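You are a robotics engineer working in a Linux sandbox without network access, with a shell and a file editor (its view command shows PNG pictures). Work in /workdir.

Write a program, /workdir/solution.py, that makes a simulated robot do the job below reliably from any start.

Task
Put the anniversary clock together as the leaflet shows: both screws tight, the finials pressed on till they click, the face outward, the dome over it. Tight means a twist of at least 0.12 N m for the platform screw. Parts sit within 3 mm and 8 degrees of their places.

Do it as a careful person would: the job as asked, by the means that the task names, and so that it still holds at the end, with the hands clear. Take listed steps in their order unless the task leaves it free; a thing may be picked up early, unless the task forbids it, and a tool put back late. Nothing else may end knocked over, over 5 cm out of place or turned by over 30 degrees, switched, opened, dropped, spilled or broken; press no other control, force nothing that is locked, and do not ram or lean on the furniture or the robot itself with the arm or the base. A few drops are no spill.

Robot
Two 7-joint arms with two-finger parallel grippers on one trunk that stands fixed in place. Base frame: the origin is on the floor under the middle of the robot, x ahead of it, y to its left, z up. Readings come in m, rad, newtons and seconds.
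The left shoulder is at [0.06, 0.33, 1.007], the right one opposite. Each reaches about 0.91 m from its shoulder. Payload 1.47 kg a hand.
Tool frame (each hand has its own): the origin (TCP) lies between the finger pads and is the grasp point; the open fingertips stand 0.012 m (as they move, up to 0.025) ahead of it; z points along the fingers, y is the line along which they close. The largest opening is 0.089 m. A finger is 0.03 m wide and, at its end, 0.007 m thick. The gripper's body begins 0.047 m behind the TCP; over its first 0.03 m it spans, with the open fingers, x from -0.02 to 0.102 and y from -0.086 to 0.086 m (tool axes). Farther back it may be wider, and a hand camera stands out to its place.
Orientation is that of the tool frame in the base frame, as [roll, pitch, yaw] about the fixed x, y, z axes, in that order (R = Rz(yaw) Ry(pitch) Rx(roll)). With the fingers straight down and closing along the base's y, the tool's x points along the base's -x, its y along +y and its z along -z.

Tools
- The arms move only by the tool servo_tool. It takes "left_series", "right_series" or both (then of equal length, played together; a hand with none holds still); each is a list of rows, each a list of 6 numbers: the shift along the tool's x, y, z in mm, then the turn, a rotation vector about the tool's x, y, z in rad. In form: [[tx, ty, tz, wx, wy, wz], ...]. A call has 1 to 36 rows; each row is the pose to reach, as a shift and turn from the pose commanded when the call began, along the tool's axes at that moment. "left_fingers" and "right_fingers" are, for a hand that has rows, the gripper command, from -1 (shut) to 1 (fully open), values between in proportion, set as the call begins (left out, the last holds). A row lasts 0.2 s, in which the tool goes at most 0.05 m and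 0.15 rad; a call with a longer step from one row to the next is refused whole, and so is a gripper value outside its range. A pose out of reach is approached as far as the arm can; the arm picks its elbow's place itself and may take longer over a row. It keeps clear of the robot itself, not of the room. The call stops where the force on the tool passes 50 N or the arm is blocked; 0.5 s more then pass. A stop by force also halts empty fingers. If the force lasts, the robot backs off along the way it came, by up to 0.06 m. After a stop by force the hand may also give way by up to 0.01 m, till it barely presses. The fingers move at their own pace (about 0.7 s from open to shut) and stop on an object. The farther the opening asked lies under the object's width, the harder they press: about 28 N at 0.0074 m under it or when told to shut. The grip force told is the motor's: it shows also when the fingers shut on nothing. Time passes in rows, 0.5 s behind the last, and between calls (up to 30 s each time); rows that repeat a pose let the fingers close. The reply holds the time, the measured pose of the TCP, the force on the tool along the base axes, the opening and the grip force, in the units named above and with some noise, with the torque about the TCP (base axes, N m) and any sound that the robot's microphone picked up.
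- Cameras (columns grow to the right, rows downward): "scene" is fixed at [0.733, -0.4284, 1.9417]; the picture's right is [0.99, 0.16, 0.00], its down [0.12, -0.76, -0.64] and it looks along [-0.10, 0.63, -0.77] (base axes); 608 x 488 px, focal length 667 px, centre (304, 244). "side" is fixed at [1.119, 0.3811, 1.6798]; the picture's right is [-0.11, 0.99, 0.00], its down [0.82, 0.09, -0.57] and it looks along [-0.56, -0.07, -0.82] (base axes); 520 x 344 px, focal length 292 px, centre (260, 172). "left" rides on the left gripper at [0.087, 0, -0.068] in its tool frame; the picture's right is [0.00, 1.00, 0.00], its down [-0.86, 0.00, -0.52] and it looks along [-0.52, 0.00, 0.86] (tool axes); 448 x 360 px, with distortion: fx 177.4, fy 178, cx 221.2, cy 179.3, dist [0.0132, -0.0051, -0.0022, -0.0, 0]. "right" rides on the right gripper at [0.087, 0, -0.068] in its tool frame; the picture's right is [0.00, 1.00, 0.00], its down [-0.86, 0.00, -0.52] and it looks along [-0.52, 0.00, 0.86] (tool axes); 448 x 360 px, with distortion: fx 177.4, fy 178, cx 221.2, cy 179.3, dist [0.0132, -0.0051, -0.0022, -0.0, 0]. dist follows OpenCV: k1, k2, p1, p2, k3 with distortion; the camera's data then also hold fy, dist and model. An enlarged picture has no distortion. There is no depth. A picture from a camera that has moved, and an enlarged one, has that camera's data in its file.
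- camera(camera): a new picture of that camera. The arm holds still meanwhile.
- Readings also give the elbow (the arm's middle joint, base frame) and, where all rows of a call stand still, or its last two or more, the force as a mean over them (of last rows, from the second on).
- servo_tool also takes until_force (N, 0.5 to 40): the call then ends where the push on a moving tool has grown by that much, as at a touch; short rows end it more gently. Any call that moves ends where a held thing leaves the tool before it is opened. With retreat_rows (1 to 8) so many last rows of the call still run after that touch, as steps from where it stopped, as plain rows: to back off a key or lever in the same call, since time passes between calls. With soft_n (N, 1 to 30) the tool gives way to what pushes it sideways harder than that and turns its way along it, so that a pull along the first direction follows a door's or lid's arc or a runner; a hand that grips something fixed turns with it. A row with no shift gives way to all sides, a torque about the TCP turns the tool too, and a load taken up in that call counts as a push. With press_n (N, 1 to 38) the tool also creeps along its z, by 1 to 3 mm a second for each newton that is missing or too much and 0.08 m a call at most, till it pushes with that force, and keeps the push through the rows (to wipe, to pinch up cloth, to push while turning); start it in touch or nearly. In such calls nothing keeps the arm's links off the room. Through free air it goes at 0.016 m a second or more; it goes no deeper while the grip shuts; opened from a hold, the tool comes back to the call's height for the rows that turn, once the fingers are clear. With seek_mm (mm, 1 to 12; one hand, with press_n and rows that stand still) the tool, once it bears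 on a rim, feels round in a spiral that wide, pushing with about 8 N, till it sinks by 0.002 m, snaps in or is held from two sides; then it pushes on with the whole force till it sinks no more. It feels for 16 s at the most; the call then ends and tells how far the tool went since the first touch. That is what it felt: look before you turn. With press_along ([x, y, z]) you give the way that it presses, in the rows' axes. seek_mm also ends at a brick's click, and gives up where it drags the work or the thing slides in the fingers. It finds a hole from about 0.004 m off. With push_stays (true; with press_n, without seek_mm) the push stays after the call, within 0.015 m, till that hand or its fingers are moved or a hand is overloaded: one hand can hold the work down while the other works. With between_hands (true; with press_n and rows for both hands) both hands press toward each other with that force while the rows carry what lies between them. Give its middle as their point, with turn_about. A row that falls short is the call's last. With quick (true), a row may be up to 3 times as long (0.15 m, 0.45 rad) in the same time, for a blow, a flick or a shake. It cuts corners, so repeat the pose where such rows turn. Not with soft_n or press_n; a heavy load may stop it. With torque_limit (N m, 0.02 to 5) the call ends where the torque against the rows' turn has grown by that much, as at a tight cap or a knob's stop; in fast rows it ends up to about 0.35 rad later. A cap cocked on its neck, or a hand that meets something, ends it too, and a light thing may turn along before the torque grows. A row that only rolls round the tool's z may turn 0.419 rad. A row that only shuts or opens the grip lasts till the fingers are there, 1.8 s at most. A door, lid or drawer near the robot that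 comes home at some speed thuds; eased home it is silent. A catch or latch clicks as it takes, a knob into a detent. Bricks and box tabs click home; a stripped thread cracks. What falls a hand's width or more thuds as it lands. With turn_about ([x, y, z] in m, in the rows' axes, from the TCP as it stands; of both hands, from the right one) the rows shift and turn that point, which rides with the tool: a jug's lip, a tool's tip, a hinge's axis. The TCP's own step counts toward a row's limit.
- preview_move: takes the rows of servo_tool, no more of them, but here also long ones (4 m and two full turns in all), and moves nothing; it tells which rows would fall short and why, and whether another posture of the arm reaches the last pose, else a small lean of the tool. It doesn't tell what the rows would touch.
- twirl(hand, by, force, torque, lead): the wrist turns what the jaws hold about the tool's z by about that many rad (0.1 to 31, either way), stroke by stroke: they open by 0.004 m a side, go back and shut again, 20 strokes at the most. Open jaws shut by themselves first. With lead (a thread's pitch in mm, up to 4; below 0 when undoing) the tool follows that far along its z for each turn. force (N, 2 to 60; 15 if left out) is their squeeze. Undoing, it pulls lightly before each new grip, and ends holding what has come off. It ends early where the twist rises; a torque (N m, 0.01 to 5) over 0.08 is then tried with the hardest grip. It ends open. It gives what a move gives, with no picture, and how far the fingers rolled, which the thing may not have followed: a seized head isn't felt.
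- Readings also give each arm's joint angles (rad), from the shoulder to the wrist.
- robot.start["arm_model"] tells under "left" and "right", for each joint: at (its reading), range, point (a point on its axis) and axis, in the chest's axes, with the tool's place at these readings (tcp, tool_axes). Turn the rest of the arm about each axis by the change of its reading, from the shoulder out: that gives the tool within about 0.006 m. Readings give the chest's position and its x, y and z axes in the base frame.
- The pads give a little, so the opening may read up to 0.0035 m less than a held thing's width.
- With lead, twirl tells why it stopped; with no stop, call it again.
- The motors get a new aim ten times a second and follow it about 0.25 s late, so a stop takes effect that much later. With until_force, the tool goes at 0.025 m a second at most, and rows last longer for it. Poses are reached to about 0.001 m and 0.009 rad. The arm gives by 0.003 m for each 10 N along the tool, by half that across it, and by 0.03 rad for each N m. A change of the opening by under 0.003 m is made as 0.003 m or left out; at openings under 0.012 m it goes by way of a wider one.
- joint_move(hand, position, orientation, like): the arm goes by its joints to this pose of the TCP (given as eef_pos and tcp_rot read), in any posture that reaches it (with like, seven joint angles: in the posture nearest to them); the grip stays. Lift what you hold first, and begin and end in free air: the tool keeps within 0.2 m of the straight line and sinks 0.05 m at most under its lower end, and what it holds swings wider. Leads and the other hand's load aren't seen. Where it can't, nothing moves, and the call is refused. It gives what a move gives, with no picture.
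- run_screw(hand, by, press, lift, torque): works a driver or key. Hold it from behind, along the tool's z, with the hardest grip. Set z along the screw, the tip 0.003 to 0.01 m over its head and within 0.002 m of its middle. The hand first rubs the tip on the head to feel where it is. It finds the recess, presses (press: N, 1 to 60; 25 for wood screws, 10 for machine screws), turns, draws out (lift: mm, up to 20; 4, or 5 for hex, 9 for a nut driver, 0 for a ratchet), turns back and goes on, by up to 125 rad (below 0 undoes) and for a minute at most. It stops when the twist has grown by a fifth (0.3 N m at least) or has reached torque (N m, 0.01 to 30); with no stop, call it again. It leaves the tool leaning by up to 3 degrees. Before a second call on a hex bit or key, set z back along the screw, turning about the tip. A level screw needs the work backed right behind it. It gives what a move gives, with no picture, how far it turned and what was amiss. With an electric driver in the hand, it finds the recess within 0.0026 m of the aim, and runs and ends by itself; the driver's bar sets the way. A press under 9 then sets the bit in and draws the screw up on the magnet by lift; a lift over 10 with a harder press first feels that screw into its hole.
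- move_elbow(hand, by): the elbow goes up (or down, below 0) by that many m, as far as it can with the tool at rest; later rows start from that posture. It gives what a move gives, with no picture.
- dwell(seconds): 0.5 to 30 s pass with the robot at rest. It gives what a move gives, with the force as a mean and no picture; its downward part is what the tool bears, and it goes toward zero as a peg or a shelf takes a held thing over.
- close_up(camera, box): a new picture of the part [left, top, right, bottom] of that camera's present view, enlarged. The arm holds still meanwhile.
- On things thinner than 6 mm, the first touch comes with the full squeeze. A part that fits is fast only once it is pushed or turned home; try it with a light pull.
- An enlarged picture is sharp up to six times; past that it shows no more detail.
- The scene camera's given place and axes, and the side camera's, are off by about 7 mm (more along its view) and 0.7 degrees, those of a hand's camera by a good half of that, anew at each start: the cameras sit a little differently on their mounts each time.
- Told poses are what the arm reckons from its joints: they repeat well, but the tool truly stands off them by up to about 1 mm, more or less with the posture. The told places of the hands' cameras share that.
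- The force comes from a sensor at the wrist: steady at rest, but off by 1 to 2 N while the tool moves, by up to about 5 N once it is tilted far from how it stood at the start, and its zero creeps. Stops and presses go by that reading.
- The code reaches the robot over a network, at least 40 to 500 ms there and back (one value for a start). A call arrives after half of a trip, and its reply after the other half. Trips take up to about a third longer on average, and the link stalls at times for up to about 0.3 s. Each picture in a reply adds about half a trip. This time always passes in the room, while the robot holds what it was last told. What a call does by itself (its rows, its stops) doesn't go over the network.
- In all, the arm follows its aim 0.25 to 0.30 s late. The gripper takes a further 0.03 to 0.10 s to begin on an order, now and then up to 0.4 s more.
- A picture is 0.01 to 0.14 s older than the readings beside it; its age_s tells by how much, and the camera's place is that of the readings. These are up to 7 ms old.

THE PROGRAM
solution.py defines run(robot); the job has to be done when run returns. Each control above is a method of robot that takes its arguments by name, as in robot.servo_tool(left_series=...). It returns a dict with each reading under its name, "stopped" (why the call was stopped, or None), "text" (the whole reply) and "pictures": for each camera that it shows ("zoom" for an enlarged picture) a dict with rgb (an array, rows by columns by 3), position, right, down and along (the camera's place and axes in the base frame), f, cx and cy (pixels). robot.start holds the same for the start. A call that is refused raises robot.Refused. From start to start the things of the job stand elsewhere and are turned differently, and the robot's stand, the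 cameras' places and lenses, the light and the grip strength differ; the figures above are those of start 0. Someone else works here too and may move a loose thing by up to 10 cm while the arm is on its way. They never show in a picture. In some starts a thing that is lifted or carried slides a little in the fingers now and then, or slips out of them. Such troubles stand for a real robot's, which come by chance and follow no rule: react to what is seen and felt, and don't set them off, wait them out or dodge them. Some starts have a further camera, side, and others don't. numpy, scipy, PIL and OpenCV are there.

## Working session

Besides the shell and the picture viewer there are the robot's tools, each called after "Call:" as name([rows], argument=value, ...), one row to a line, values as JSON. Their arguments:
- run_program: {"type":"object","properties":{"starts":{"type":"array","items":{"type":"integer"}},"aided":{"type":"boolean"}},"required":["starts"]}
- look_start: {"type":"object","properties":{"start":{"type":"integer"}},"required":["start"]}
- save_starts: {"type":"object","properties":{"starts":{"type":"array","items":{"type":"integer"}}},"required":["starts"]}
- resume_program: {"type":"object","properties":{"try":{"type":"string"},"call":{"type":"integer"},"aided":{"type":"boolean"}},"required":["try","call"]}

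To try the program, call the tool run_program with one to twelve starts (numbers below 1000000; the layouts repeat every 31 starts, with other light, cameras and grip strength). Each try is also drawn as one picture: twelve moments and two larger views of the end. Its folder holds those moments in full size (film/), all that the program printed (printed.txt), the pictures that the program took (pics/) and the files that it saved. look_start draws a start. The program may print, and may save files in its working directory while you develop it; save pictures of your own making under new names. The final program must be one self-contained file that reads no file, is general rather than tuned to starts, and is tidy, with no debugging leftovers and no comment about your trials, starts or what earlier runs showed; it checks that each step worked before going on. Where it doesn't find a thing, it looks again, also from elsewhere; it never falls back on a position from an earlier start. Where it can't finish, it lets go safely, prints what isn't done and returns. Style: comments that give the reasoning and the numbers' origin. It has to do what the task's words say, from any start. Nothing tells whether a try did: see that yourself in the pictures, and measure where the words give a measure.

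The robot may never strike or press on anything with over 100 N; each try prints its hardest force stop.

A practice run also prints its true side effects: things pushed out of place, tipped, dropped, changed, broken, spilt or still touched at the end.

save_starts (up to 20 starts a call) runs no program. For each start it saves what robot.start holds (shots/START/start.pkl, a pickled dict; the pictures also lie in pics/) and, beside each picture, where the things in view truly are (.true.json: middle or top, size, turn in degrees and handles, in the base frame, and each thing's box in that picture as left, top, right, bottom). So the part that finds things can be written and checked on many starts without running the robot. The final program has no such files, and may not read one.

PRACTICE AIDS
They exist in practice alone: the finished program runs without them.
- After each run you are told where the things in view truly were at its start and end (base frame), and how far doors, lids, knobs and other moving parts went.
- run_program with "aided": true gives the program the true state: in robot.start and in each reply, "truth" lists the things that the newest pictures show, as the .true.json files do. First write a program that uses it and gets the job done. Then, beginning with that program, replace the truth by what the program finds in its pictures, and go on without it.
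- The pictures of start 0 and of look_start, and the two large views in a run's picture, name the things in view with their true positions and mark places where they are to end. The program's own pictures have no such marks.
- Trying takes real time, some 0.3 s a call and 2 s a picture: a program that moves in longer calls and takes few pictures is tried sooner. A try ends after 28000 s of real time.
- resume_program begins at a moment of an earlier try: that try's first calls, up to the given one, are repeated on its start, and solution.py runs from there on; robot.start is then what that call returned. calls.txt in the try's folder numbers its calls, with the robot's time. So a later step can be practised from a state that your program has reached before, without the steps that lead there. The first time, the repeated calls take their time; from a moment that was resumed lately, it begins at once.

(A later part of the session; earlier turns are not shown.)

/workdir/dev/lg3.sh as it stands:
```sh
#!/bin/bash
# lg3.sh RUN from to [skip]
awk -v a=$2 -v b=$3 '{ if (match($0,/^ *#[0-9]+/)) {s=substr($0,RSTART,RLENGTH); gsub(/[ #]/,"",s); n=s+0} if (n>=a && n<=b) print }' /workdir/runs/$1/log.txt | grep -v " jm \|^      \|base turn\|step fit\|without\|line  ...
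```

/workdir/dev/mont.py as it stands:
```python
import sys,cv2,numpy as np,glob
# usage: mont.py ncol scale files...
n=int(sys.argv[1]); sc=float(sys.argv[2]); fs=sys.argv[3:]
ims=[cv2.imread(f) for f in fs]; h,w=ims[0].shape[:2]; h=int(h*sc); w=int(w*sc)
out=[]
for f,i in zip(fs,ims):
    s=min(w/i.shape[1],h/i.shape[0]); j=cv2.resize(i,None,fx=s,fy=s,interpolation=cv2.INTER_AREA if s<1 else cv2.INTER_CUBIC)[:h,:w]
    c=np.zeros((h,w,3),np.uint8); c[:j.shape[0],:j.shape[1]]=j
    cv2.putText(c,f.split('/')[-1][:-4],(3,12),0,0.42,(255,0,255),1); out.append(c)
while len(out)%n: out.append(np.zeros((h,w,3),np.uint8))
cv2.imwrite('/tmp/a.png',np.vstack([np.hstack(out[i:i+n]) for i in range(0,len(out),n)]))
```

Call:
run_program(starts=[50,32,68,72,39,40,47,48])

```text
start 50: the program ran to its end; ended at 1789 s after 1253 calls; force stops 0; side effects: none; picture: runs/062_start50/film.png
truly, at the start (base frame, m): clock base middle [0.672, 0.095, 0.788], turned -2.0 degrees; pendulum middle [0.676, 0.231, 0.771], turned -175.0 degrees; pendulum weight middle [0.558, 0.431, 0.756], turned 51.0 degrees; pendulum weight middle [0.577, 0.285, 0.756], turned 118.0 degrees; pendulum weight middle [0.596, 0.518, 0.756], turned -137.0 degrees; pendulum weight middle [0.736, 0.535, 0.748], turned 113.0 degrees; pillar middle [0.66, 0.48, 0.781], turned -90.0 degrees; pillar middle [0.66, 0.42, 0.781], turned -90.0 degrees; platform middle [0.802, 0.404, 0.758], turned -23.0 degrees; clock movement middle [0.868, -0.228, 0.761], turned -145.0 degrees; clock face middle [0.765, 0.315, 0.776], turned -90.0 degrees; clear dome middle [0.725, -0.185, 0.845], turned -90.0 degrees; platform screw middle [0.594, -0.353, 0.752], turned -33.0 degrees; platform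 screw middle [0.565, -0.378, 0.744], turned 144.0 degrees; finial middle [0.756, -0.288, 0.754], turned -169.0 degrees; finial middle [0.628, -0.238, 0.754], turned 75.0 degrees
truly, at the end (base frame, m): clock base middle [0.67, 0.094, 0.788], turned -2.0 degrees; pendulum middle [0.67, 0.094, 0.797], turned 174.0 degrees; pendulum weight middle [0.684, 0.077, 0.784], turned -42.0 degrees; pendulum weight middle [0.653, 0.08, 0.784], turned -163.0 degrees; pendulum weight middle [0.687, 0.108, 0.784], turned 32.0 degrees; pendulum weight middle [0.656, 0.112, 0.784], turned 107.0 degrees; pillar middle [0.712, 0.092, 0.798], turned -126.0 degrees; pillar middle [0.628, 0.095, 0.798], turned -116.0 degrees; platform middle [0.67, 0.094, 0.837], turned -2.0 degrees; clock movement middle [0.67, 0.098, 0.857], turned 178.0 degrees; clock face middle [0.67, 0.107, 0.867], turned 178.0 degrees; clear dome middle [0.671, 0.094, 0.854], turned -72.0 degrees; platform screw middle [0.628, 0.096, 0.836], turned -9.0 degrees; platform screw middle [0.712, 0.093, 0.836], turned -85.0 degrees; finial middle [0.687, 0.091, 0.889], turned 111.0 degrees; finial middle [0.653, 0.093, 0.889], turned -175.0 degrees
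While trying to fit the weight (3 to go): the weight is not where it was.
While trying to fit the pillar (1 to go): the pillar does not sit in the fingers as it was taken.
The clock is put together.
calls 1253 t 1788 real 3337

start 32: the program ran to its end; ended at 1771 s after 994 calls; force stops 0; side effects: none; picture: runs/062_start32/film.png
truly, at the start (base frame, m): clock base middle [0.605, 0.03, 0.788], turned 75.0 degrees; pendulum middle [0.699, 0.225, 0.771], turned -103.0 degrees; pendulum weight middle [0.554, 0.402, 0.756], turned 38.0 degrees; pendulum weight middle [0.556, 0.458, 0.756], turned -72.0 degrees; pendulum weight middle [0.644, 0.371, 0.756], turned -66.0 degrees; pendulum weight middle [0.685, 0.451, 0.756], turned -96.0 degrees; pillar middle [0.66, 0.48, 0.781], turned -90.0 degrees; pillar middle [0.66, 0.42, 0.781], turned -90.0 degrees; platform middle [0.751, 0.485, 0.762], turned -68.0 degrees; clock movement middle [0.659, -0.34, 0.769], turned 31.0 degrees; clock face middle [0.765, 0.315, 0.776], turned -90.0 degrees; clear dome middle [0.721, -0.163, 0.845], turned -113.0 degrees; platform screw middle [0.58, -0.229, 0.752], turned 109.0 degrees; platform screw middle [0.539, -0.291, 0.744], turned 162.0 degrees; finial middle [0.8, -0.317, 0.754], turned -62.0 degrees; finial middle [0.868, -0.169, 0.746], turned 114.0 degrees
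truly, at the end (base frame, m): clock base middle [0.605, 0.032, 0.788], turned 75.0 degrees; pendulum middle [0.605, 0.032, 0.797], turned -105.0 degrees; pendulum weight middle [0.585, 0.021, 0.784], turned 29.0 degrees; pendulum weight middle [0.594, 0.051, 0.784], turned -104.0 degrees; pendulum weight middle [0.624, 0.043, 0.784], turned -122.0 degrees; pendulum weight middle [0.616, 0.013, 0.784], turned -125.0 degrees; pillar middle [0.594, -0.009, 0.798], turned -138.0 degrees; pillar middle [0.616, 0.073, 0.798], turned -128.0 degrees; platform middle [0.604, 0.032, 0.837], turned 75.0 degrees; clock movement middle [0.601, 0.033, 0.857], turned -104.0 degrees; clock face middle [0.592, 0.035, 0.867], turned -104.0 degrees; clear dome middle [0.606, 0.031, 0.854], turned -121.0 degrees; platform screw middle [0.594, -0.009, 0.836], turned 45.0 degrees; platform screw middle [0.616, 0.072, 0.836], turned 175.0 degrees; finial middle [0.611, 0.048, 0.889], turned 134.0 degrees; finial middle [0.602, 0.015, 0.889], turned -178.0 degrees
The clock is put together.
calls 994 t 1770 real 3203

start 68: the program ran to its end; ended at 1502 s after 980 calls; force stops 0; side effects: none; picture: runs/062_start68/film.png
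truly, at the start (base frame, m): clock base middle [0.684, 0.076, 0.788], turned 23.0 degrees; pendulum middle [0.767, 0.231, 0.771], turned 121.0 degrees; pendulum weight middle [0.621, 0.262, 0.756], turned -170.0 degrees; pendulum weight middle [0.54, 0.244, 0.748], turned -131.0 degrees; pendulum weight middle [0.595, 0.463, 0.756], turned -9.0 degrees; pendulum weight middle [0.763, 0.497, 0.756], turned -59.0 degrees; pillar middle [0.66, 0.48, 0.781], turned -90.0 degrees; pillar middle [0.66, 0.42, 0.781], turned -90.0 degrees; platform middle [0.703, 0.458, 0.754], turned 94.0 degrees; clock movement middle [0.832, -0.286, 0.766], turned -160.0 degrees; clock face middle [0.765, 0.315, 0.776], turned -90.0 degrees; clear dome middle [0.725, -0.185, 0.845], turned -90.0 degrees; platform screw middle [0.665, -0.095, 0.752], turned 175.0 degrees; platform screw middle [0.572, -0.366, 0.744], turned -24.0 degrees; finial middle [0.681, -0.268, 0.754], turned -24.0 degrees; finial middle [0.827, -0.185, 0.746], turned -68.0 degrees
truly, at the end (base frame, m): clock base middle [0.684, 0.075, 0.788], turned 23.0 degrees; pendulum middle [0.684, 0.076, 0.797], turned 113.0 degrees; pendulum weight middle [0.676, 0.055, 0.784], turned 130.0 degrees; pendulum weight middle [0.705, 0.067, 0.784], turned -106.0 degrees; pendulum weight middle [0.693, 0.097, 0.784], turned -167.0 degrees; pendulum weight middle [0.664, 0.084, 0.784], turned -112.0 degrees; pillar middle [0.723, 0.091, 0.798], turned -137.0 degrees; pillar middle [0.645, 0.059, 0.798], turned -135.0 degrees; platform middle [0.684, 0.075, 0.837], turned 23.0 degrees; clock movement middle [0.683, 0.079, 0.857], turned -157.0 degrees; clock face middle [0.68, 0.088, 0.867], turned -157.0 degrees;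 clear dome middle [0.685, 0.075, 0.854], turned -60.0 degrees; platform screw middle [0.645, 0.059, 0.836], turned -103.0 degrees; finial middle [0.67, 0.067, 0.889], turned -147.0 degrees; finial middle [0.701, 0.08, 0.889], turned 137.0 degrees
The clock is put together.
calls 980 t 1502 real 2930

start 72: the program ran to its end; ended at 1670 s after 1268 calls; force stops 0; side effects: none; picture: runs/062_start72/film.png
truly, at the start (base frame, m): clock base middle [0.597, 0.064, 0.788], turned -109.0 degrees; pendulum middle [0.699, 0.258, 0.779], turned 80.0 degrees; pendulum weight middle [0.569, 0.24, 0.748], turned -85.0 degrees; pendulum weight middle [0.558, 0.389, 0.756], turned 5.0 degrees; pendulum weight middle [0.575, 0.295, 0.756], turned -134.0 degrees; pendulum weight middle [0.688, 0.495, 0.756], turned 180.0 degrees; pillar middle [0.66, 0.48, 0.781], turned -90.0 degrees; pillar middle [0.66, 0.42, 0.781], turned -90.0 degrees; platform middle [0.691, 0.341, 0.758], turned 151.0 degrees; clock movement middle [0.858, -0.238, 0.761], turned 114.0 degrees; clock face middle [0.765, 0.315, 0.776], turned -90.0 degrees; clear dome middle [0.722, -0.182, 0.845], turned -91.0 degrees; platform screw middle [0.668, -0.075, 0.745], turned 74.0 degrees; platform screw middle [0.678, -0.346, 0.752], turned -124.0 degrees; finial middle [0.775, -0.273, 0.754], turned 172.0 degrees; finial middle [0.689, -0.297, 0.754], turned 3.0 degrees
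truly, at the end (base frame, m): clock base middle [0.597, 0.065, 0.788], turned -110.0 degrees; pendulum middle [0.597, 0.065, 0.797], turned 71.0 degrees; pendulum weight middle [0.577, 0.055, 0.784], turned -169.0 degrees; pendulum weight middle [0.617, 0.075, 0.784], turned 1.0 degrees; pendulum weight middle [0.607, 0.045, 0.784], turned -149.0 degrees; pendulum weight middle [0.588, 0.085, 0.784], turned -107.0 degrees; pillar middle [0.611, 0.105, 0.798], turned -120.0 degrees; pillar middle [0.583, 0.025, 0.798], turned -126.0 degrees; platform middle [0.597, 0.064, 0.837], turned 70.0 degrees; clock movement middle [0.593, 0.066, 0.857], turned -110.0 degrees; clock face middle [0.585, 0.07, 0.867], turned -110.0 degrees; clear dome middle [0.596, 0.066, 0.854], turned -60.0 degrees; platform screw middle [0.582, 0.025, 0.836], turned -110.0 degrees; finial middle [0.593, 0.048, 0.889], turned -55.0 degrees; finial middle [0.604, 0.08, 0.889], turned 170.0 degrees
While trying to fit the platform (1 to go): the platform is not where it was.
The clock is put together.
calls 1268 t 1670 real 3202

start 39: the program ran to its end; ended at 2470 s after 2142 calls; force stops 0; side effects: ck movement on the floor; picture: runs/062_start39/film.png
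truly, at the start (base frame, m): clock base middle [0.643, 0.107, 0.788], turned 91.0 degrees; pendulum middle [0.68, 0.305, 0.78], turned -90.0 degrees; pendulum weight middle [0.602, 0.271, 0.756], turned 6.0 degrees; pendulum weight middle [0.551, 0.319, 0.756], turned -127.0 degrees; pendulum weight middle [0.542, 0.241, 0.748], turned 78.0 degrees; pendulum weight middle [0.632, 0.365, 0.756], turned 1.0 degrees; pillar middle [0.66, 0.48, 0.781], turned -90.0 degrees; pillar middle [0.66, 0.42, 0.781], turned -90.0 degrees; platform middle [0.72, 0.471, 0.754], turned -113.0 degrees; clock movement middle [0.807, -0.309, 0.769], turned 94.0 degrees; clock face middle [0.765, 0.315, 0.776], turned -90.0 degrees; clear dome middle [0.725, -0.185, 0.845], turned -90.0 degrees; platform screw middle [0.719, -0.371, 0.744], turned 60.0 degrees; platform screw middle [0.565, -0.368, 0.744], turned 152.0 degrees; finial middle [0.599, -0.245, 0.754], turned 13.0 degrees; finial middle [0.739, -0.274, 0.754], turned 32.0 degrees
truly, at the end (base frame, m): clock base middle [0.641, 0.11, 0.788], turned 91.0 degrees; pendulum middle [0.641, 0.11, 0.797], turned -90.0 degrees; pendulum weight middle [0.657, 0.126, 0.784], turned -52.0 degrees; pendulum weight middle [0.625, 0.094, 0.784], turned -150.0 degrees; pendulum weight middle [0.657, 0.094, 0.784], turned 148.0 degrees; pendulum weight middle [0.625, 0.126, 0.784], turned -8.0 degrees; pillar middle [0.641, 0.152, 0.798], turned -120.0 degrees; pillar middle [0.642, 0.068, 0.798], turned -120.0 degrees; platform middle [0.641, 0.109, 0.837], turned 91.0 degrees; clock movement middle [0.573, 0.637, 0.026], turned -109.0 degrees; clock face middle [0.765, 0.315, 0.776], turned -90.0 degrees; clear dome middle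 [0.785, -0.009, 0.837], turned -74.0 degrees; platform screw middle [0.64, 0.152, 0.836], turned -27.0 degrees; finial middle [0.599, -0.245, 0.754], turned 13.0 degrees; finial middle [0.739, -0.274, 0.754], turned 32.0 degrees
While trying to fit the movement (1 to go): the movement slipped out of the left hand.
While trying to fit the movement (1 to go): the part is nowhere to be seen.
While trying to fit the movement (1 to go): the part is nowhere to be seen.
While trying to fit the movement (1 to go): the part is nowhere to be seen.
While trying to fit the movement (1 to go): the part is nowhere to be seen.
While trying to fit the movement (1 to go): the part is nowhere to be seen.
While trying to fit the movement (1 to go): the part is nowhere to be seen.
While trying to fit the movement (1 to go): the part is nowhere to be seen.
Not done: fit the movement (1 to go); fit the finial (2 to go); fit the face (1 to go); fit the dome (1 to go).
calls 2142 t 2470 real 3852

start 40: the program ran to its end; ended at 1931 s after 1926 calls; force stops 0; side effects: none; picture: runs/062_start40/film.png
truly, at the start (base frame, m): clock base middle [0.647, 0.076, 0.788], turned -40.0 degrees; pendulum middle [0.686, 0.234, 0.77], turned -99.0 degrees; pendulum weight middle [0.62, 0.236, 0.748], turned -15.0 degrees; pendulum weight middle [0.541, 0.292, 0.751], turned -159.0 degrees; pendulum weight middle [0.582, 0.536, 0.748], turned 73.0 degrees; pendulum weight middle [0.624, 0.506, 0.756], turned -86.0 degrees; pillar middle [0.66, 0.48, 0.781], turned -90.0 degrees; pillar middle [0.66, 0.42, 0.781], turned -90.0 degrees; platform middle [0.775, 0.489, 0.754], turned 139.0 degrees; clock movement middle [0.699, -0.27, 0.769], turned -174.0 degrees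; clock face middle [0.765, 0.315, 0.776], turned -90.0 degrees; clear dome middle [0.754, -0.167, 0.845], turned -176.0 degrees; platform screw middle [0.593, -0.372, 0.744], turned -176.0 degrees; platform screw middle [0.745, -0.365, 0.744], turned -125.0 degrees; finial middle [0.857, -0.23, 0.746], turned -157.0 degrees; finial middle [0.605, -0.293, 0.754], turned 106.0 degrees
truly, at the end (base frame, m): clock base middle [0.647, 0.076, 0.788], turned -40.0 degrees; pendulum middle [0.647, 0.076, 0.797], turned -41.0 degrees; pendulum weight middle [0.624, 0.074, 0.784], turned 149.0 degrees; pendulum weight middle [0.669, 0.077, 0.784], turned -60.0 degrees; pendulum weight middle [0.645, 0.098, 0.784], turned 35.0 degrees; pendulum weight middle [0.669, 0.078, 0.8], turned 121.0 degrees; pillar middle [0.66, 0.48, 0.781], turned -90.0 degrees; pillar middle [0.66, 0.42, 0.781], turned -90.0 degrees; platform middle [0.775, 0.489, 0.754], turned 139.0 degrees; clock movement middle [0.699, -0.27, 0.769], turned -174.0 degrees; clock face middle [0.765, 0.315, 0.776], turned -90.0 degrees; clear dome middle [0.754, -0.167, 0.845], turned -176.0 degrees; platform screw middle [0.593, -0.372, 0.744], turned -176.0 degrees; platform screw middle [0.745, -0.365, 0.744], turned -125.0 degrees; finial middle [0.857, -0.23, 0.746], turned -157.0 degrees; finial middle [0.605, -0.293, 0.754], turned 106.0 degrees
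While trying to fit the weight (2 to go): the weight has not stayed in its place.
While trying to fit the weight (2 to go): the weight does not sit in the fingers as it was taken.
While trying to fit the weight (2 to go): the weight has not stayed in its place.
While trying to fit the weight (2 to go): the part is nowhere to be seen.
While trying to fit the weight (2 to go): the part is nowhere to be seen.
While trying to fit the weight (2 to go): the part is nowhere to be seen.
While trying to fit the weight (2 to go): the part is nowhere to be seen.
While trying to fit the weight (2 to go): the part is nowhere to be seen.
While trying to fit the weight (2 to go): the part is nowhere to be seen.
Not done: fit the weight (2 to go); fit the pillar (2 to go); fit the platform (1 to go); fit the screw (2 to go); tighten the screws; fit the movement (1 to go); fit the finial (2 to go); fit the face (1 to go); fit the dome (1 to go).
calls 1926 t 1931 real 2881

start 47: the program ran to its end; ended at 1708 s after 1197 calls; force stops 0; side effects: none; picture: runs/062_start47/film.png
truly, at the start (base frame, m): clock base middle [0.671, 0.071, 0.788], turned -78.0 degrees; pendulum middle [0.787, 0.226, 0.771], turned -6.0 degrees; pendulum weight middle [0.605, 0.337, 0.756], turned 169.0 degrees; pendulum weight middle [0.648, 0.352, 0.756], turned -119.0 degrees; pendulum weight middle [0.574, 0.275, 0.756], turned -172.0 degrees; pendulum weight middle [0.615, 0.434, 0.756], turned 61.0 degrees; pillar middle [0.66, 0.48, 0.781], turned -90.0 degrees; pillar middle [0.66, 0.42, 0.781], turned -90.0 degrees; platform middle [0.781, 0.407, 0.763], turned -169.0 degrees; clock movement middle [0.771, -0.299, 0.769], turned -12.0 degrees; clock face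 middle [0.765, 0.315, 0.776], turned -90.0 degrees; clear dome middle [0.725, -0.185, 0.845], turned -90.0 degrees; platform screw middle [0.648, -0.095, 0.752], turned -94.0 degrees; platform screw middle [0.572, -0.362, 0.744], turned 34.0 degrees; finial middle [0.847, -0.218, 0.746], turned 89.0 degrees; finial middle [0.641, -0.253, 0.754], turned 38.0 degrees
truly, at the end (base frame, m): clock base middle [0.669, 0.074, 0.788], turned -79.0 degrees; pendulum middle [0.669, 0.074, 0.797], turned 11.0 degrees; pendulum weight middle [0.682, 0.093, 0.784], turned 176.0 degrees; pendulum weight middle [0.688, 0.062, 0.784], turned -143.0 degrees; pendulum weight middle [0.657, 0.055, 0.784], turned -157.0 degrees; pendulum weight middle [0.651, 0.087, 0.784], turned 45.0 degrees; pillar middle [0.677, 0.032, 0.798], turned -103.0 degrees; pillar middle [0.662, 0.115, 0.798], turned -123.0 degrees; platform middle [0.67, 0.074, 0.837], turned 101.0 degrees; clock movement middle [0.666, 0.073, 0.857], turned -78.0 degrees; clock face middle [0.657, 0.071, 0.867], turned -78.0 degrees; clear dome middle [0.67, 0.073, 0.854], turned -85.0 degrees; platform screw middle [0.677, 0.032, 0.836], turned -175.0 degrees; platform screw middle [0.661, 0.115, 0.836], turned -37.0 degrees; finial middle [0.668, 0.091, 0.889], turned -79.0 degrees; finial middle [0.675, 0.058, 0.889], turned -114.0 degrees
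While trying to fit the weight (1 to go): the left arm stopped: left hand out of reach, approached as far as the arm can.
The clock is put together.
calls 1197 t 1708 real 3303

start 48: the program ran to its end; ended at 2169 s after 1553 calls; force stops 0; side effects: none; picture: runs/062_start48/film.png
truly, at the start (base frame, m): clock base middle [0.649, 0.085, 0.788], turned -135.0 degrees; pendulum middle [0.761, 0.234, 0.771], turned -44.0 degrees; pendulum weight middle [0.551, 0.492, 0.756], turned -77.0 degrees; pendulum weight middle [0.71, 0.56, 0.748], turned 5.0 degrees; pendulum weight middle [0.654, 0.374, 0.756], turned 155.0 degrees; pendulum weight middle [0.62, 0.285, 0.756], turned 127.0 degrees; pillar middle [0.653, 0.49, 0.781], turned -88.0 degrees; pillar middle [0.655, 0.43, 0.781], turned -88.0 degrees; platform middle [0.826, 0.388, 0.75], turned 98.0 degrees; clock movement middle [0.87, -0.294, 0.761], turned 125.0 degrees; clock face middle [0.764, 0.328, 0.776], turned -88.0 degrees; clear dome middle [0.749, -0.155, 0.845], turned -125.0 degrees; platform screw middle [0.544, -0.099, 0.744], turned 67.0 degrees; platform screw middle [0.578, -0.365, 0.744], turned -77.0 degrees; finial middle [0.684, -0.323, 0.754], turned 71.0 degrees; finial middle [0.763, -0.289, 0.754], turned 152.0 degrees
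truly, at the end (base frame, m): clock base middle [0.649, 0.085, 0.788], turned -135.0 degrees; pendulum middle [0.649, 0.085, 0.797], turned -44.0 degrees; pendulum weight middle [0.649, 0.108, 0.784], turned -152.0 degrees; pendulum weight middle [0.627, 0.085, 0.784], turned 50.0 degrees; pendulum weight middle [0.649, 0.063, 0.784], turned 134.0 degrees; pendulum weight middle [0.671, 0.086, 0.784], turned 82.0 degrees; pillar middle [0.679, 0.115, 0.798], turned -121.0 degrees; pillar middle [0.619, 0.055, 0.798], turned -117.0 degrees; platform middle [0.649, 0.085, 0.837], turned -135.0 degrees; clock movement middle [0.646, 0.088, 0.857], turned -136.0 degrees; clock face middle [0.64, 0.095, 0.867], turned -136.0 degrees; clear dome middle [0.65, 0.085, 0.854], turned -123.0 degrees; platform screw middle [0.619, 0.056, 0.836], turned -110.0 degrees; finial middle [0.638, 0.072, 0.889], turned -145.0 degrees; finial middle [0.662, 0.096, 0.889], turned -56.0 degrees
While trying to fit the screw (2 to go): the fingers closed to 9.6 mm on the screw.
While trying to fit the finial (2 to go): the finial has not stayed in its place.
The clock is put together.
calls 1553 t 2169 real 4062
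```

```bash
cd /workdir; grep -n "TROUBLE" runs/062_start39/log.txt | head -1; grep -B14 -m1 "TROUBLE" runs/062_start39/log.txt | cut -c1-190; echo; W=140 dev/lg3.sh 062_start40 130 520 "host" | head -70
```

```text
432:TROUBLE the movement slipped out of the left hand ['work', 'bring', 'insert', 'travel', 'cross_over', 'swing_to', 'use']
   #795 jm left dt 3.3 dq 1.20 dp 0.51 miss 0.04 0.3 [ 0.4  0.6  0.   1.5  0.   1.1 -1.2]  
#798 t=1377 host base [641.2 109.3 787.8] tilt 0.0 0.8562 [-1.35  0.05 -0.01 -0.07  0.06 -0.  ]
#800 t=1377 mark bit [641.8  68.1 835.4] tilt 0.0 0.8625 [-0.08  0.68  0.  ] 0.9415
#802 t=1377 mark bit [640.5 152.6 835.4] tilt 0.0 0.7204 [-0.08  1.18 -0.  ] 0.6704
#802 t=1377 plan movement left 0.0959 left 0.1987 direct [    0.       0.      40.96    -0.   -3141.59    -0.  ]
   #803 jm left dt 5.3 dq 1.59 dp 0.15 miss 0.01 0.5 [ 0.9  0.6 -0.3  1.7 -0.6  0.7  0.4]  
   #808 jm left dt 1.7 dq 0.60 dp 0.03 miss 0.03 1.0 [0.5 0.5 0.  1.7 0.  0.8 0.2]  
   #809 jm left dt 1.6 dq 0.59 dp 0.03 miss 0.01 0.7 [ 0.2  0.5  0.3  1.9  0.6  0.6 -0.1]  
#812 t=1390 examine movement [627.9 -21.2 761.8] tilt 0.0 0.8488
#812 t=1390 plan movement left 0.0959 left 0.1947 direct [    0.       0.      40.96    -0.   -3141.59    -0.  ]
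   #814 jm left dt 1.9 dq 0.71 dp 0.07 miss 0.03 1.0 [ 0.6  0.8  0.   1.2  0.   1.1 -0.5]  
#817 t=1396 last look movement [627.9 -21.2 761.8] tilt 0.0 0.8036 0.7824
#820 t=1402 grip movement 0.022 0.022 [-0.11  0.29 -0.66 -0.64  1.02  1.42]
   #823 jm left dt 3.6 dq 2.42 dp 0.14 miss 0.10 6.0 [ 0.4  0.6 -0.   1.4 -0.   1.2  1.9] stopped (left hand): the held thing left the tool; the commanded pose is now the measured one 
TROUBLE the movement slipped out of the left hand ['work', 'bring', 'insert', 'travel', 'cross_over', 'swing_to', 'use']

#133 bases [-0.02 0.4 -0.51] 3 [array([-1.86, 0.58, 5.65, -1.15, 7.4 , 1.9 ]), array([-0.16, -4.12, -3.94, -2.93, 1.92, -5.19])]
#133 plan pendulum left 0.0093 left 0.3557 direct [ 0. -0. 62.94 -2221.44 -2221.44 0. ]
#146 examine pendulum [685.6 233.1 771. ] tilt 23.5 0.7991
#146 plan pendulum left 0.0093 left 0.3318 direct [ 0. -0. 62.94 -2221.44 -2221.44 0. ]
#151 last look pendulum [685.7 233.1 771. ] tilt 23.5 0.8191 0.8776
#154 grip pendulum 0.0129 0.0127 [-0.01 -0.06 0.38 -1.18 0.82 -0.04]
#160 in hand pendulum [646.4 75.5 815.9] tilt 0.4 0.7073 [-0.22 -0.04 -0.43 1.39 3.35 0.63]
#164 lowered True [ 0.52 -0.21 1.41] [0.4 0.6 0.6]
#168 confirm pendulum [645.9 76. 796.9] tilt 0.8 0.6512 [ 0.75 -0.55 0.28 -13.05 -7.35 -12.28]
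#168 plan weight right 0.6971 left 7.0913 staged [ -11.5 -7.9 20.49 -1209.2 1209.2 1209.2 ]
#177 examine weight [581.4 535.9 748.2] tilt 0.0 0.8532
#177 plan weight right 0.6971 left 0.8525 direct [ -11.5 0. 27.39 -0. -3141.59 -0. ]
#181 last look weight [581.4 535.9 748.2] tilt 0.0 0.8037 0.8426
#184 grip weight 0.016 0.0161 [ 0.23 0.05 -0.49 -1.6 -0.01 -0.1 ]
#189 in hand weight [643.1 98.3 808.6] tilt 0.1 0.5865 [ 0.03 0.05 -0.15 -0.04 -0.21 0. ]
#196 lowered True [ 0.1 -0.01 1.16] [0.6 0.4 1.1]
#200 confirm weight [644.3 96.9 783.9] tilt 0.3 0.6196 [ 0.4 0.15 0.77 -1.14 4.07 -0. ]
#200 plan weight right 0.6974 right 4.5505 direct [ -7.55 0. 27.83 -0. -2617.99 -0. ]
#209 examine weight [620. 235.2 748.6] tilt 88.5 0.7889
#209 plan weight right 0.6974 left 3.7985 direct [ -7.63 0. 23.04 0. 1832.6 0. ]
#217 last look weight [620. 235.1 748.5] tilt 89.0 0.8151 0.9469
#220 grip weight 0.016 0.0163 [ 0.43 -0.17 -1.37 -0.62 2.7 -0.17]
 #223 REFUSED joint_move it found no way there; nothing moved [ 1.04 0.43 -0.33 2.07 -1.72 0.97 2.5 ] from [0.351, 0.374, -0.101, 1.738, -0.
#227 in hand weight [622.9 73. 807.9] tilt 0.2 0.7984 [-0.14 0.06 -0.36 0.02 0.24 0.07]
#235 lowered True [0.51 0.23 1.64] [0.6 0.1 1.6]
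#239 confirm weight [623.4 73.6 783.7] tilt 0.1 0.566 [-0.12 -0.15 0.55 1.03 -2.12 0. ]
#239 plan weight right 0.7789 right 2.7155 direct [ -5.05 0. 27.83 -0. -2617.99 -0. ]
#251 examine weight [541.2 291.2 752.8] tilt 81.4 0.6425
#251 plan weight right 0.7789 right 3.1977 direct [ -5.05 0. 27.83 -0. -2617.99 -0. ]
#255 last look weight [540.2 292.1 751.2] tilt 66.0 0.5238 0.7778
#258 grip weight 0.016 0.0161 [ 0.03 -0.19 -0.04 -4. 1.95 1.54]
#264 in hand weight [647.5 53.1 807.6] tilt 0.1 0.6812 [ 0.19 0.07 0.31 -0.04 -0.65 0.02]
#272 lowered True [ 0.73 -0.18 15.06] [-0.2 0.2 -0.6]
#273 lowered True [-0.27 -0.28 14.46] [ 0. 0.6 -0.9]
 #274 servo_tool heard None stopped stopped in row 2 (right hand): it sank and bears again, or is held from two sides; the commanded pose is
#274 sought stopped in row 2 (right hand): it sank and bears again, or is held from two sides; the commanded pose is now the measured one [-
#277 confirm weight [648.4 54.1 783.8] tilt 0.2 0.2209 [ 0.17 0.33 0.3 -2.33 0.35 0. ]
#282 confirm weight [648.4 53.5 784.4] tilt 10.7 0.2356 [ 0.93 -0.56 0.96 -92.84 -162.05 0.1 ]
#286 confirm weight [648.4 53.6 784.6] tilt 14.7 0.2552 [ 1.6 -0.44 1.28 -83.41 -243.35 0.27]
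TROUBLE the weight has not stayed in its place 'bring', 'insert', 'confirm']
#368 survey table 0.7399 
#448 survey table 0.7399 
#474 on seat weight [647.8 52. 792.5] tilt 6.1 0.466 [ 2.18 -0.34 9.05 -106.24 -23.93 -0.06]
#483 on seat weight [670. 78.5 789.4] tilt 4.7 0.2802 [ -0.24 0.89 5.9 46.54 -65.1 0. ]
#483 plan weight right 0.78 left 1.1499 direct [ 10.4 0. 28.81 0. 3001.97 0. ]
#493 examine weight [623.3 505.8 756.6] tilt 1.4 0.8957
#493 plan weight right 0.78 left 1.4851 direct [ 7.9 0. 28.81 0. 3001.97 0. ]
#498 last look weight [623.4 505.9 756.4] tilt 1.5 0.8397 0.9474
#501 grip weight 0.016 0.0161 [-0.34 -0.33 0.18 -1.68 -1.49 2.11]
#507 in hand weight [647.9 53.4 808.3] tilt 0.1 0.8333 [0.22 0.01 0.17 0. 0.59 0. ]
#515 lowered True [ 0.38 -0.03 16.3 ] [ 0.9 -0.5 1.4]
#516 lowered True [ 0.28 0.07 16.2 ] [ 0.9 -0.2 1.6]
#517 sought None [-0.02 -0.63 14.5 ] [2.5 0.4 7.8]
#520 in hand weight [644.6 52.2 804.1] tilt 0.3 0.8018 [-0.19 -0.06 -1.26 -0.01 1.23 -0. ]
```

```bash
cd /workdir; W=150 dev/lg3.sh 062_start40 520 760 "host" | head -50; grep "#274 .*sought" runs/062_start40/log.txt | tail -c 60; python dev/mont.py 3 0.8 runs/062_start40/n0255_lastlook_weight0.jpg runs/062_start40/n0264_inhand_weight0.jpg runs/062_start40/n0277_confirm_weight0.jpg runs/062_start40/n0282_confirm_weight0.jpg runs/062_start40/n0474_onseat_weight0.jpg runs/062_start40/n0474_onseat_weight1.jpg
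```

```text
#520 in hand weight [644.6 52.2 804.1] tilt 0.3 0.8018 [-0.19 -0.06 -1.26 -0.01 1.23 -0. ]
#526 lowered True [ 0.74 -0.01 16.22] [ 0.5 -0.1 1.5]
#527 lowered True [-0.76 -1.31 16.02] [ 1. -0.6 1.9]
#528 sought None [ 0.54 -0.41 12.22] [-2.7 1.5 9. ]
TROUBLE the weight does not sit in the fingers as it was taken 'bring', 'insert', 'in_hand']
#536 set down True [ 0.51 -0.14 11.61]
#628 survey table 0.7399 
#645 plan weight right 0.781 left 6.0141 staged [ -7.9 0. 20.99 0. 1570.8 0. ]
#654 examine weight [623. 504.8 756.3] tilt 0.0 0.5044
#658 examine weight [623. 504.9 756.4] tilt 0.0 0.512
#658 plan weight right 0.781 left 1.5906 direct [ 10.4 0. 28.81 0. 3001.97 0. ]
#662 last look weight [622.9 504.9 756.4] tilt 0.0 0.4978 0.4828
#665 grip weight 0.016 0.0161 [ 0.67 0.27 -0.18 1.63 -3.6 -0.3 ]
#670 in hand weight [668.6 77. 808.9] tilt 0.2 0.3902 [ 0.13 0.04 0.27 -0.11 0.36 -0.01]
#677 lowered True [ 0.4 -0.08 0.19] [0.8 0.1 1.3]
#680 confirm weight [669.2 77.1 783.6] tilt 0.0 0.3548 [-0.18 -0.43 -0.04 0.83 0.21 -0. ]
#685 confirm weight [669. 77.2 783.6] tilt 1.5 0.3366 [-0.31 -0.06 0.02 27.53 -1.49 -0. ]
#690 confirm weight [669. 77.2 783.7] tilt 1.4 0.3003 [-0.33 -0.05 0.11 25.54 1.26 -0. ]
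TROUBLE the weight has not stayed in its place 'bring', 'insert', 'confirm']
s now the measured one [-0.57 -1.78  8.76] [-0.2  0.2  0.8]
```

View /tmp/a.png

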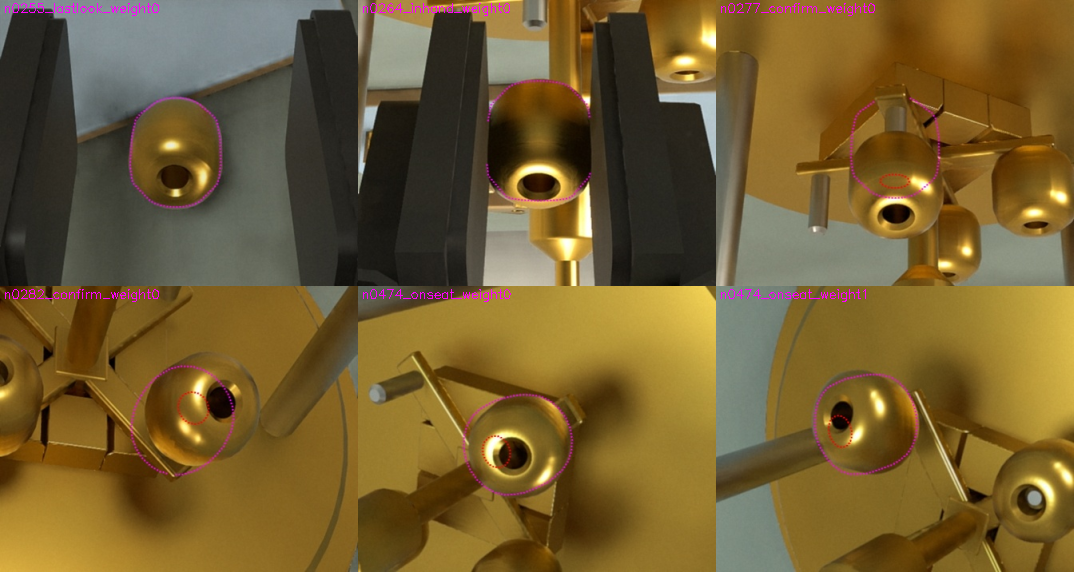

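```bash
cd /workdir; export OMP_NUM_THREADS=1 OPENBLAS_NUM_THREADS=1; ls runs/062_start39/film | tr '\n' ' '; grep -A12 -m1 "TROUBLE" runs/062_start39/log.txt | cut -c1-170 | head -5; sed -n '820,827p' runs/062_start39/calls.txt | cut -c1-200; grep "movement" runs/062_start39/log.txt | head -12 | cut -c1-140; sed -n '/^def outline/,/^def belief/p' src/d_vision.py; grep -n "^WEIGHT" -A3 src/c_models.py; grep -n "def mouth" -A5 src/b_solid.py
```

```text
00_0s.png 01_42s.png 02_101s.png 03_216s.png 04_352s.png 05_551s.png 06_759s.png 07_992s.png 08_1229s.png 09_1675s.png 10_2062s.png 11_2470s.png TROUBLE the movement slipped out of the left hand ['work', 'bring', 'insert', 'travel', 'cross_over', 'swing_to', 'use']
   #825 servo_tool heard thud, thud, thud stopped None
#825 t=1412 step fit the movement (1 to go)
   #827 jm left dt 3.7 dq 2.48 dp 0.07 miss 0.07 0.4 [ 0.6  0.3 -0.1  1.4 -0.2  1.2 -0.6]  
   #841 jm left dt 6.4 dq 1.26 dp 0.15 miss 0.03 0.4 [0.1 0.3 0.1 1.4 0.2 1.2 0.6]  
820 1403.8 s servo_tool
821 1405.2 s servo_tool
822 1408.8 s joint_move
823 1409.8 s servo_tool
824 1412.3 s servo_tool
825 1414.1 s servo_tool
826 1417.8 s joint_move
827 1419.2 s servo_tool
      movement [ 807. -309.  770.] t2 
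#756 t=1312 step fit the movement (1 to go)
#767 t=1327 plan movement left 0.0961 right 2.889 staged [   -7.76     0.      45.89 -2081.73  2081.73  -274.06]
#775 t=1342 examine movement [ 806.6 -309.5  770.1] tilt 0.0 0.8557
#775 t=1342 plan movement left 0.0961 right 2.9126 staged [   -7.76     0.      45.89 -2081.73  2081.73  -274.06]
#778 t=1347 last look movement [ 806.5 -309.6  770.2] tilt 0.0 0.8074 0.8519
#781 t=1353 grip movement 0.048 0.0479 [ 0.06 -0.44  0.1   5.83  1.38 -1.49]
#787 t=1359 in hand movement [626.3 -22.6 775.4] tilt 0.1 0.7517 [-0.22  0.08  0.13 -2.5   1.82  2.03]
#791 t=1367 step fit the movement (1 to go)
#802 t=1377 plan movement left 0.0959 left 0.1987 direct [    0.       0.      40.96    -0.   -3141.59    -0.  ]
#812 t=1390 examine movement [627.9 -21.2 761.8] tilt 0.0 0.8488
#812 t=1390 plan movement left 0.0959 left 0.1947 direct [    0.       0.      40.96    -0.   -3141.59    -0.  ]
def outline(view, solid, T, others, spacing):
    """Visible points on the borders of a solid's pieces: place, outward normal, stuff within and without."""
    to_camera = inv(view.pose) @ T
    places, normals, owners = [], [], []
    for k, piece in enumerate(solid.pieces):
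        uv = view.pixels(apply(to_camera, piece.points))
        ring = cv2.convexHull(uv.astype(np.float32), returnPoints=False)[:, 0]
        after = np.roll(ring, -1)
        sides = uv[after] - uv[ring]
        lengths = np.maximum(np.hypot(*sides.T), 1e-9)
        ends = np.cumsum(lengths)
        s = np.linspace(0, ends[-1], int(np.clip(ends[-1] / spacing, 8, 400)), endpoint=False) + 0.5
        i = np.minimum(np.searchsorted(ends, s), len(ring) - 1)
        share = (1 - (ends[i] - s) / lengths[i])[:, None]
        places.append(piece.points[ring[i]] * (1 - share) + piece.points[after[i]] * share)
        normals.append(sides[i, ::-1] * [1, -1] / lengths[i, None])
        owners.append(np.full(len(s), k))
    places, normals, owners = np.vstack(places), np.vstack(normals), np.concatenate(owners)
    uv = view.pixels(apply(to_camera, places))
    keep = view.inside(uv, 3)
    places, normals, owners, uv = places[keep], normals[keep], owners[keep], uv[keep]
    n = len(uv)
    piece, stuff, depth = first_hits(view, np.vstack([uv - normals, uv + 2 * normals]),
                                     [(solid, T), *others, *view.hidden_by])
    foreign_in_front = (piece[n:] >= len(solid.pieces)) & (depth[n:] < depth[:n] + 2 * MM)
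    shows = (stuff[:n] != stuff[n:]) | (depth[n:] > depth[:n] + 6 * MM) & (piece[n:] >= len(solid.pieces))
    keep = (piece[:n] == owners) & shows & (stuff[:n] != OTHER) & ~foreign_in_front
    return places[keep], normals[keep], stuff[:n][keep], stuff[n:][keep]


def edge_strength(change, within, without):
    """How well each outward change of (yellow, light, red) suits a border between these stuffs."""
    yellow, light, red = change[..., 0], change[..., 1], change[..., 2]
    any_change = np.sqrt(yellow ** 2 + light ** 2 + red ** 2)
    within, without = within[:, None], without[:, None]
    return np.select(
        [within == without, within == HOLE, without == HOLE, within == BRASS, within == BLACK, within == BLUE,
         without == BRASS, (within == WOOD) & (without == BLUE)],
        [any_change / 2, light, -light, -yellow, light, yellow, yellow, -yellow], any_change)


def changes_across(image, uv, normals, steps):
    """How the image changes along each normal at these steps (pixels), as a mean of three lanes."""
    steps = np.r_[steps[0] - 1, steps, steps[-1] + 1]
    profile = 0
    for aside in (-1.2, 0, 1.2):
        at = (uv + aside * normals[:, ::-1] * [1, -1])[:, None] + steps[:, None] * normals[:, None]
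        profile = profile + cv2.remap(image, at.astype(np.float32), None, cv2.INTER_LINEAR,
                                      borderMode=cv2.BORDER_REPLICATE) / 3
    return profile[:, 2:] - profile[:, :-2]


def best_peak(strength, steps, merit):
    """Place (to a fraction of a step) and height of each row's peak of highest merit."""
    a, b, c = strength[:, :-2], strength[:, 1:-1], strength[:, 2:]
    merit = np.where((b >= a) & (b > c), merit[:, 1:-1], 0)
    i, k = np.arange(len(strength)), merit.argmax(1)
    a, b, c = a[i, k], b[i, k], c[i, k]
    fine = np.clip(0.5 * (a - c) / np.minimum(a - 2 * b + c, -1e-9), -0.5, 0.5)
    return steps[1:-1][k] + fine, np.where(merit[i, k] > 0, b, 0)


def find_edges(view, uv, normals, within, without, reach):
    """Offset (pixels, along the normal) and strength of the likeliest edge within reach of each point."""
    steps = np.arange(-reach - 1, reach + 2.0)
    strength = edge_strength(changes_across(view.tones, uv, normals, steps), within, without)
    # Strong edges count alike (0.08 is a clear one), so that of two the nearer is taken.
    offset, strength = best_peak(strength, steps, np.tanh(strength / 0.08) * np.exp(-0.8 * (steps / reach) ** 2))
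    # Ratios draw a blurred edge toward its dark side, so its exact place is taken from the plain
    # colours: for brass from the blue, of which brass has little in light and shade alike.
    steps = np.arange(-3.0, 4.0)
    change = changes_across(view.smooth, uv + offset[:, None] * normals, normals, steps)
    plain = np.where(((within == BRASS) & (without != BRASS))[:, None], change[..., 2], np.linalg.norm(change, axis=2))
    fine, height = best_peak(plain, steps, plain)
    return offset + np.where(height > 4, fine, 0), strength


def edge_equations(view, T, border, reach):
    """Residuals, weights and their derivatives by the solid's pose and by the camera's offset."""
    places, normals, within, without = border
    to_camera = inv(view.pose) @ T
    P = apply(to_camera, places)
    uv = view.pixels(P)
    offset, strength = find_edges(view, uv, normals, within, without, reach)
    slope = np.c_[normals, -((uv - view.centre) * normals).sum(1) / view.f] * view.f / P[:, 2:]
    local = slope @ to_camera[:3, :3]
    weight = np.clip((strength - 0.012) / 0.04, 0, 1)
    return offset, weight, np.c_[local, np.cross(places, local)], -np.c_[slope, np.cross(P, slope)]


def pixels_per_metre(view, point):
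    return view.f / max(apply(inv(view.pose), point)[2], 0.02)


def belief(doubt, axes=np.eye(4)):
24:WEIGHT = Solid([turned([(5, 0), (7.6, 2.8), (8, 5.5), (8, 10.3), (7.6, 13), (5, 15.8)]),
25-                mouth((0, 0), 0.9, 2.6), mouth((0, 0), 14.9, 2.6)])
26-
27-PILLAR = Solid([
52:def mouth(at, z, radius):
53-    """The dark opening of a hole: a film on the face at height z."""
54-    return turned([(radius, z - 0.04), (radius, z + 0.04)], HOLE, at, 16)
55-
56-
57-def thinned(points, spacing):
```

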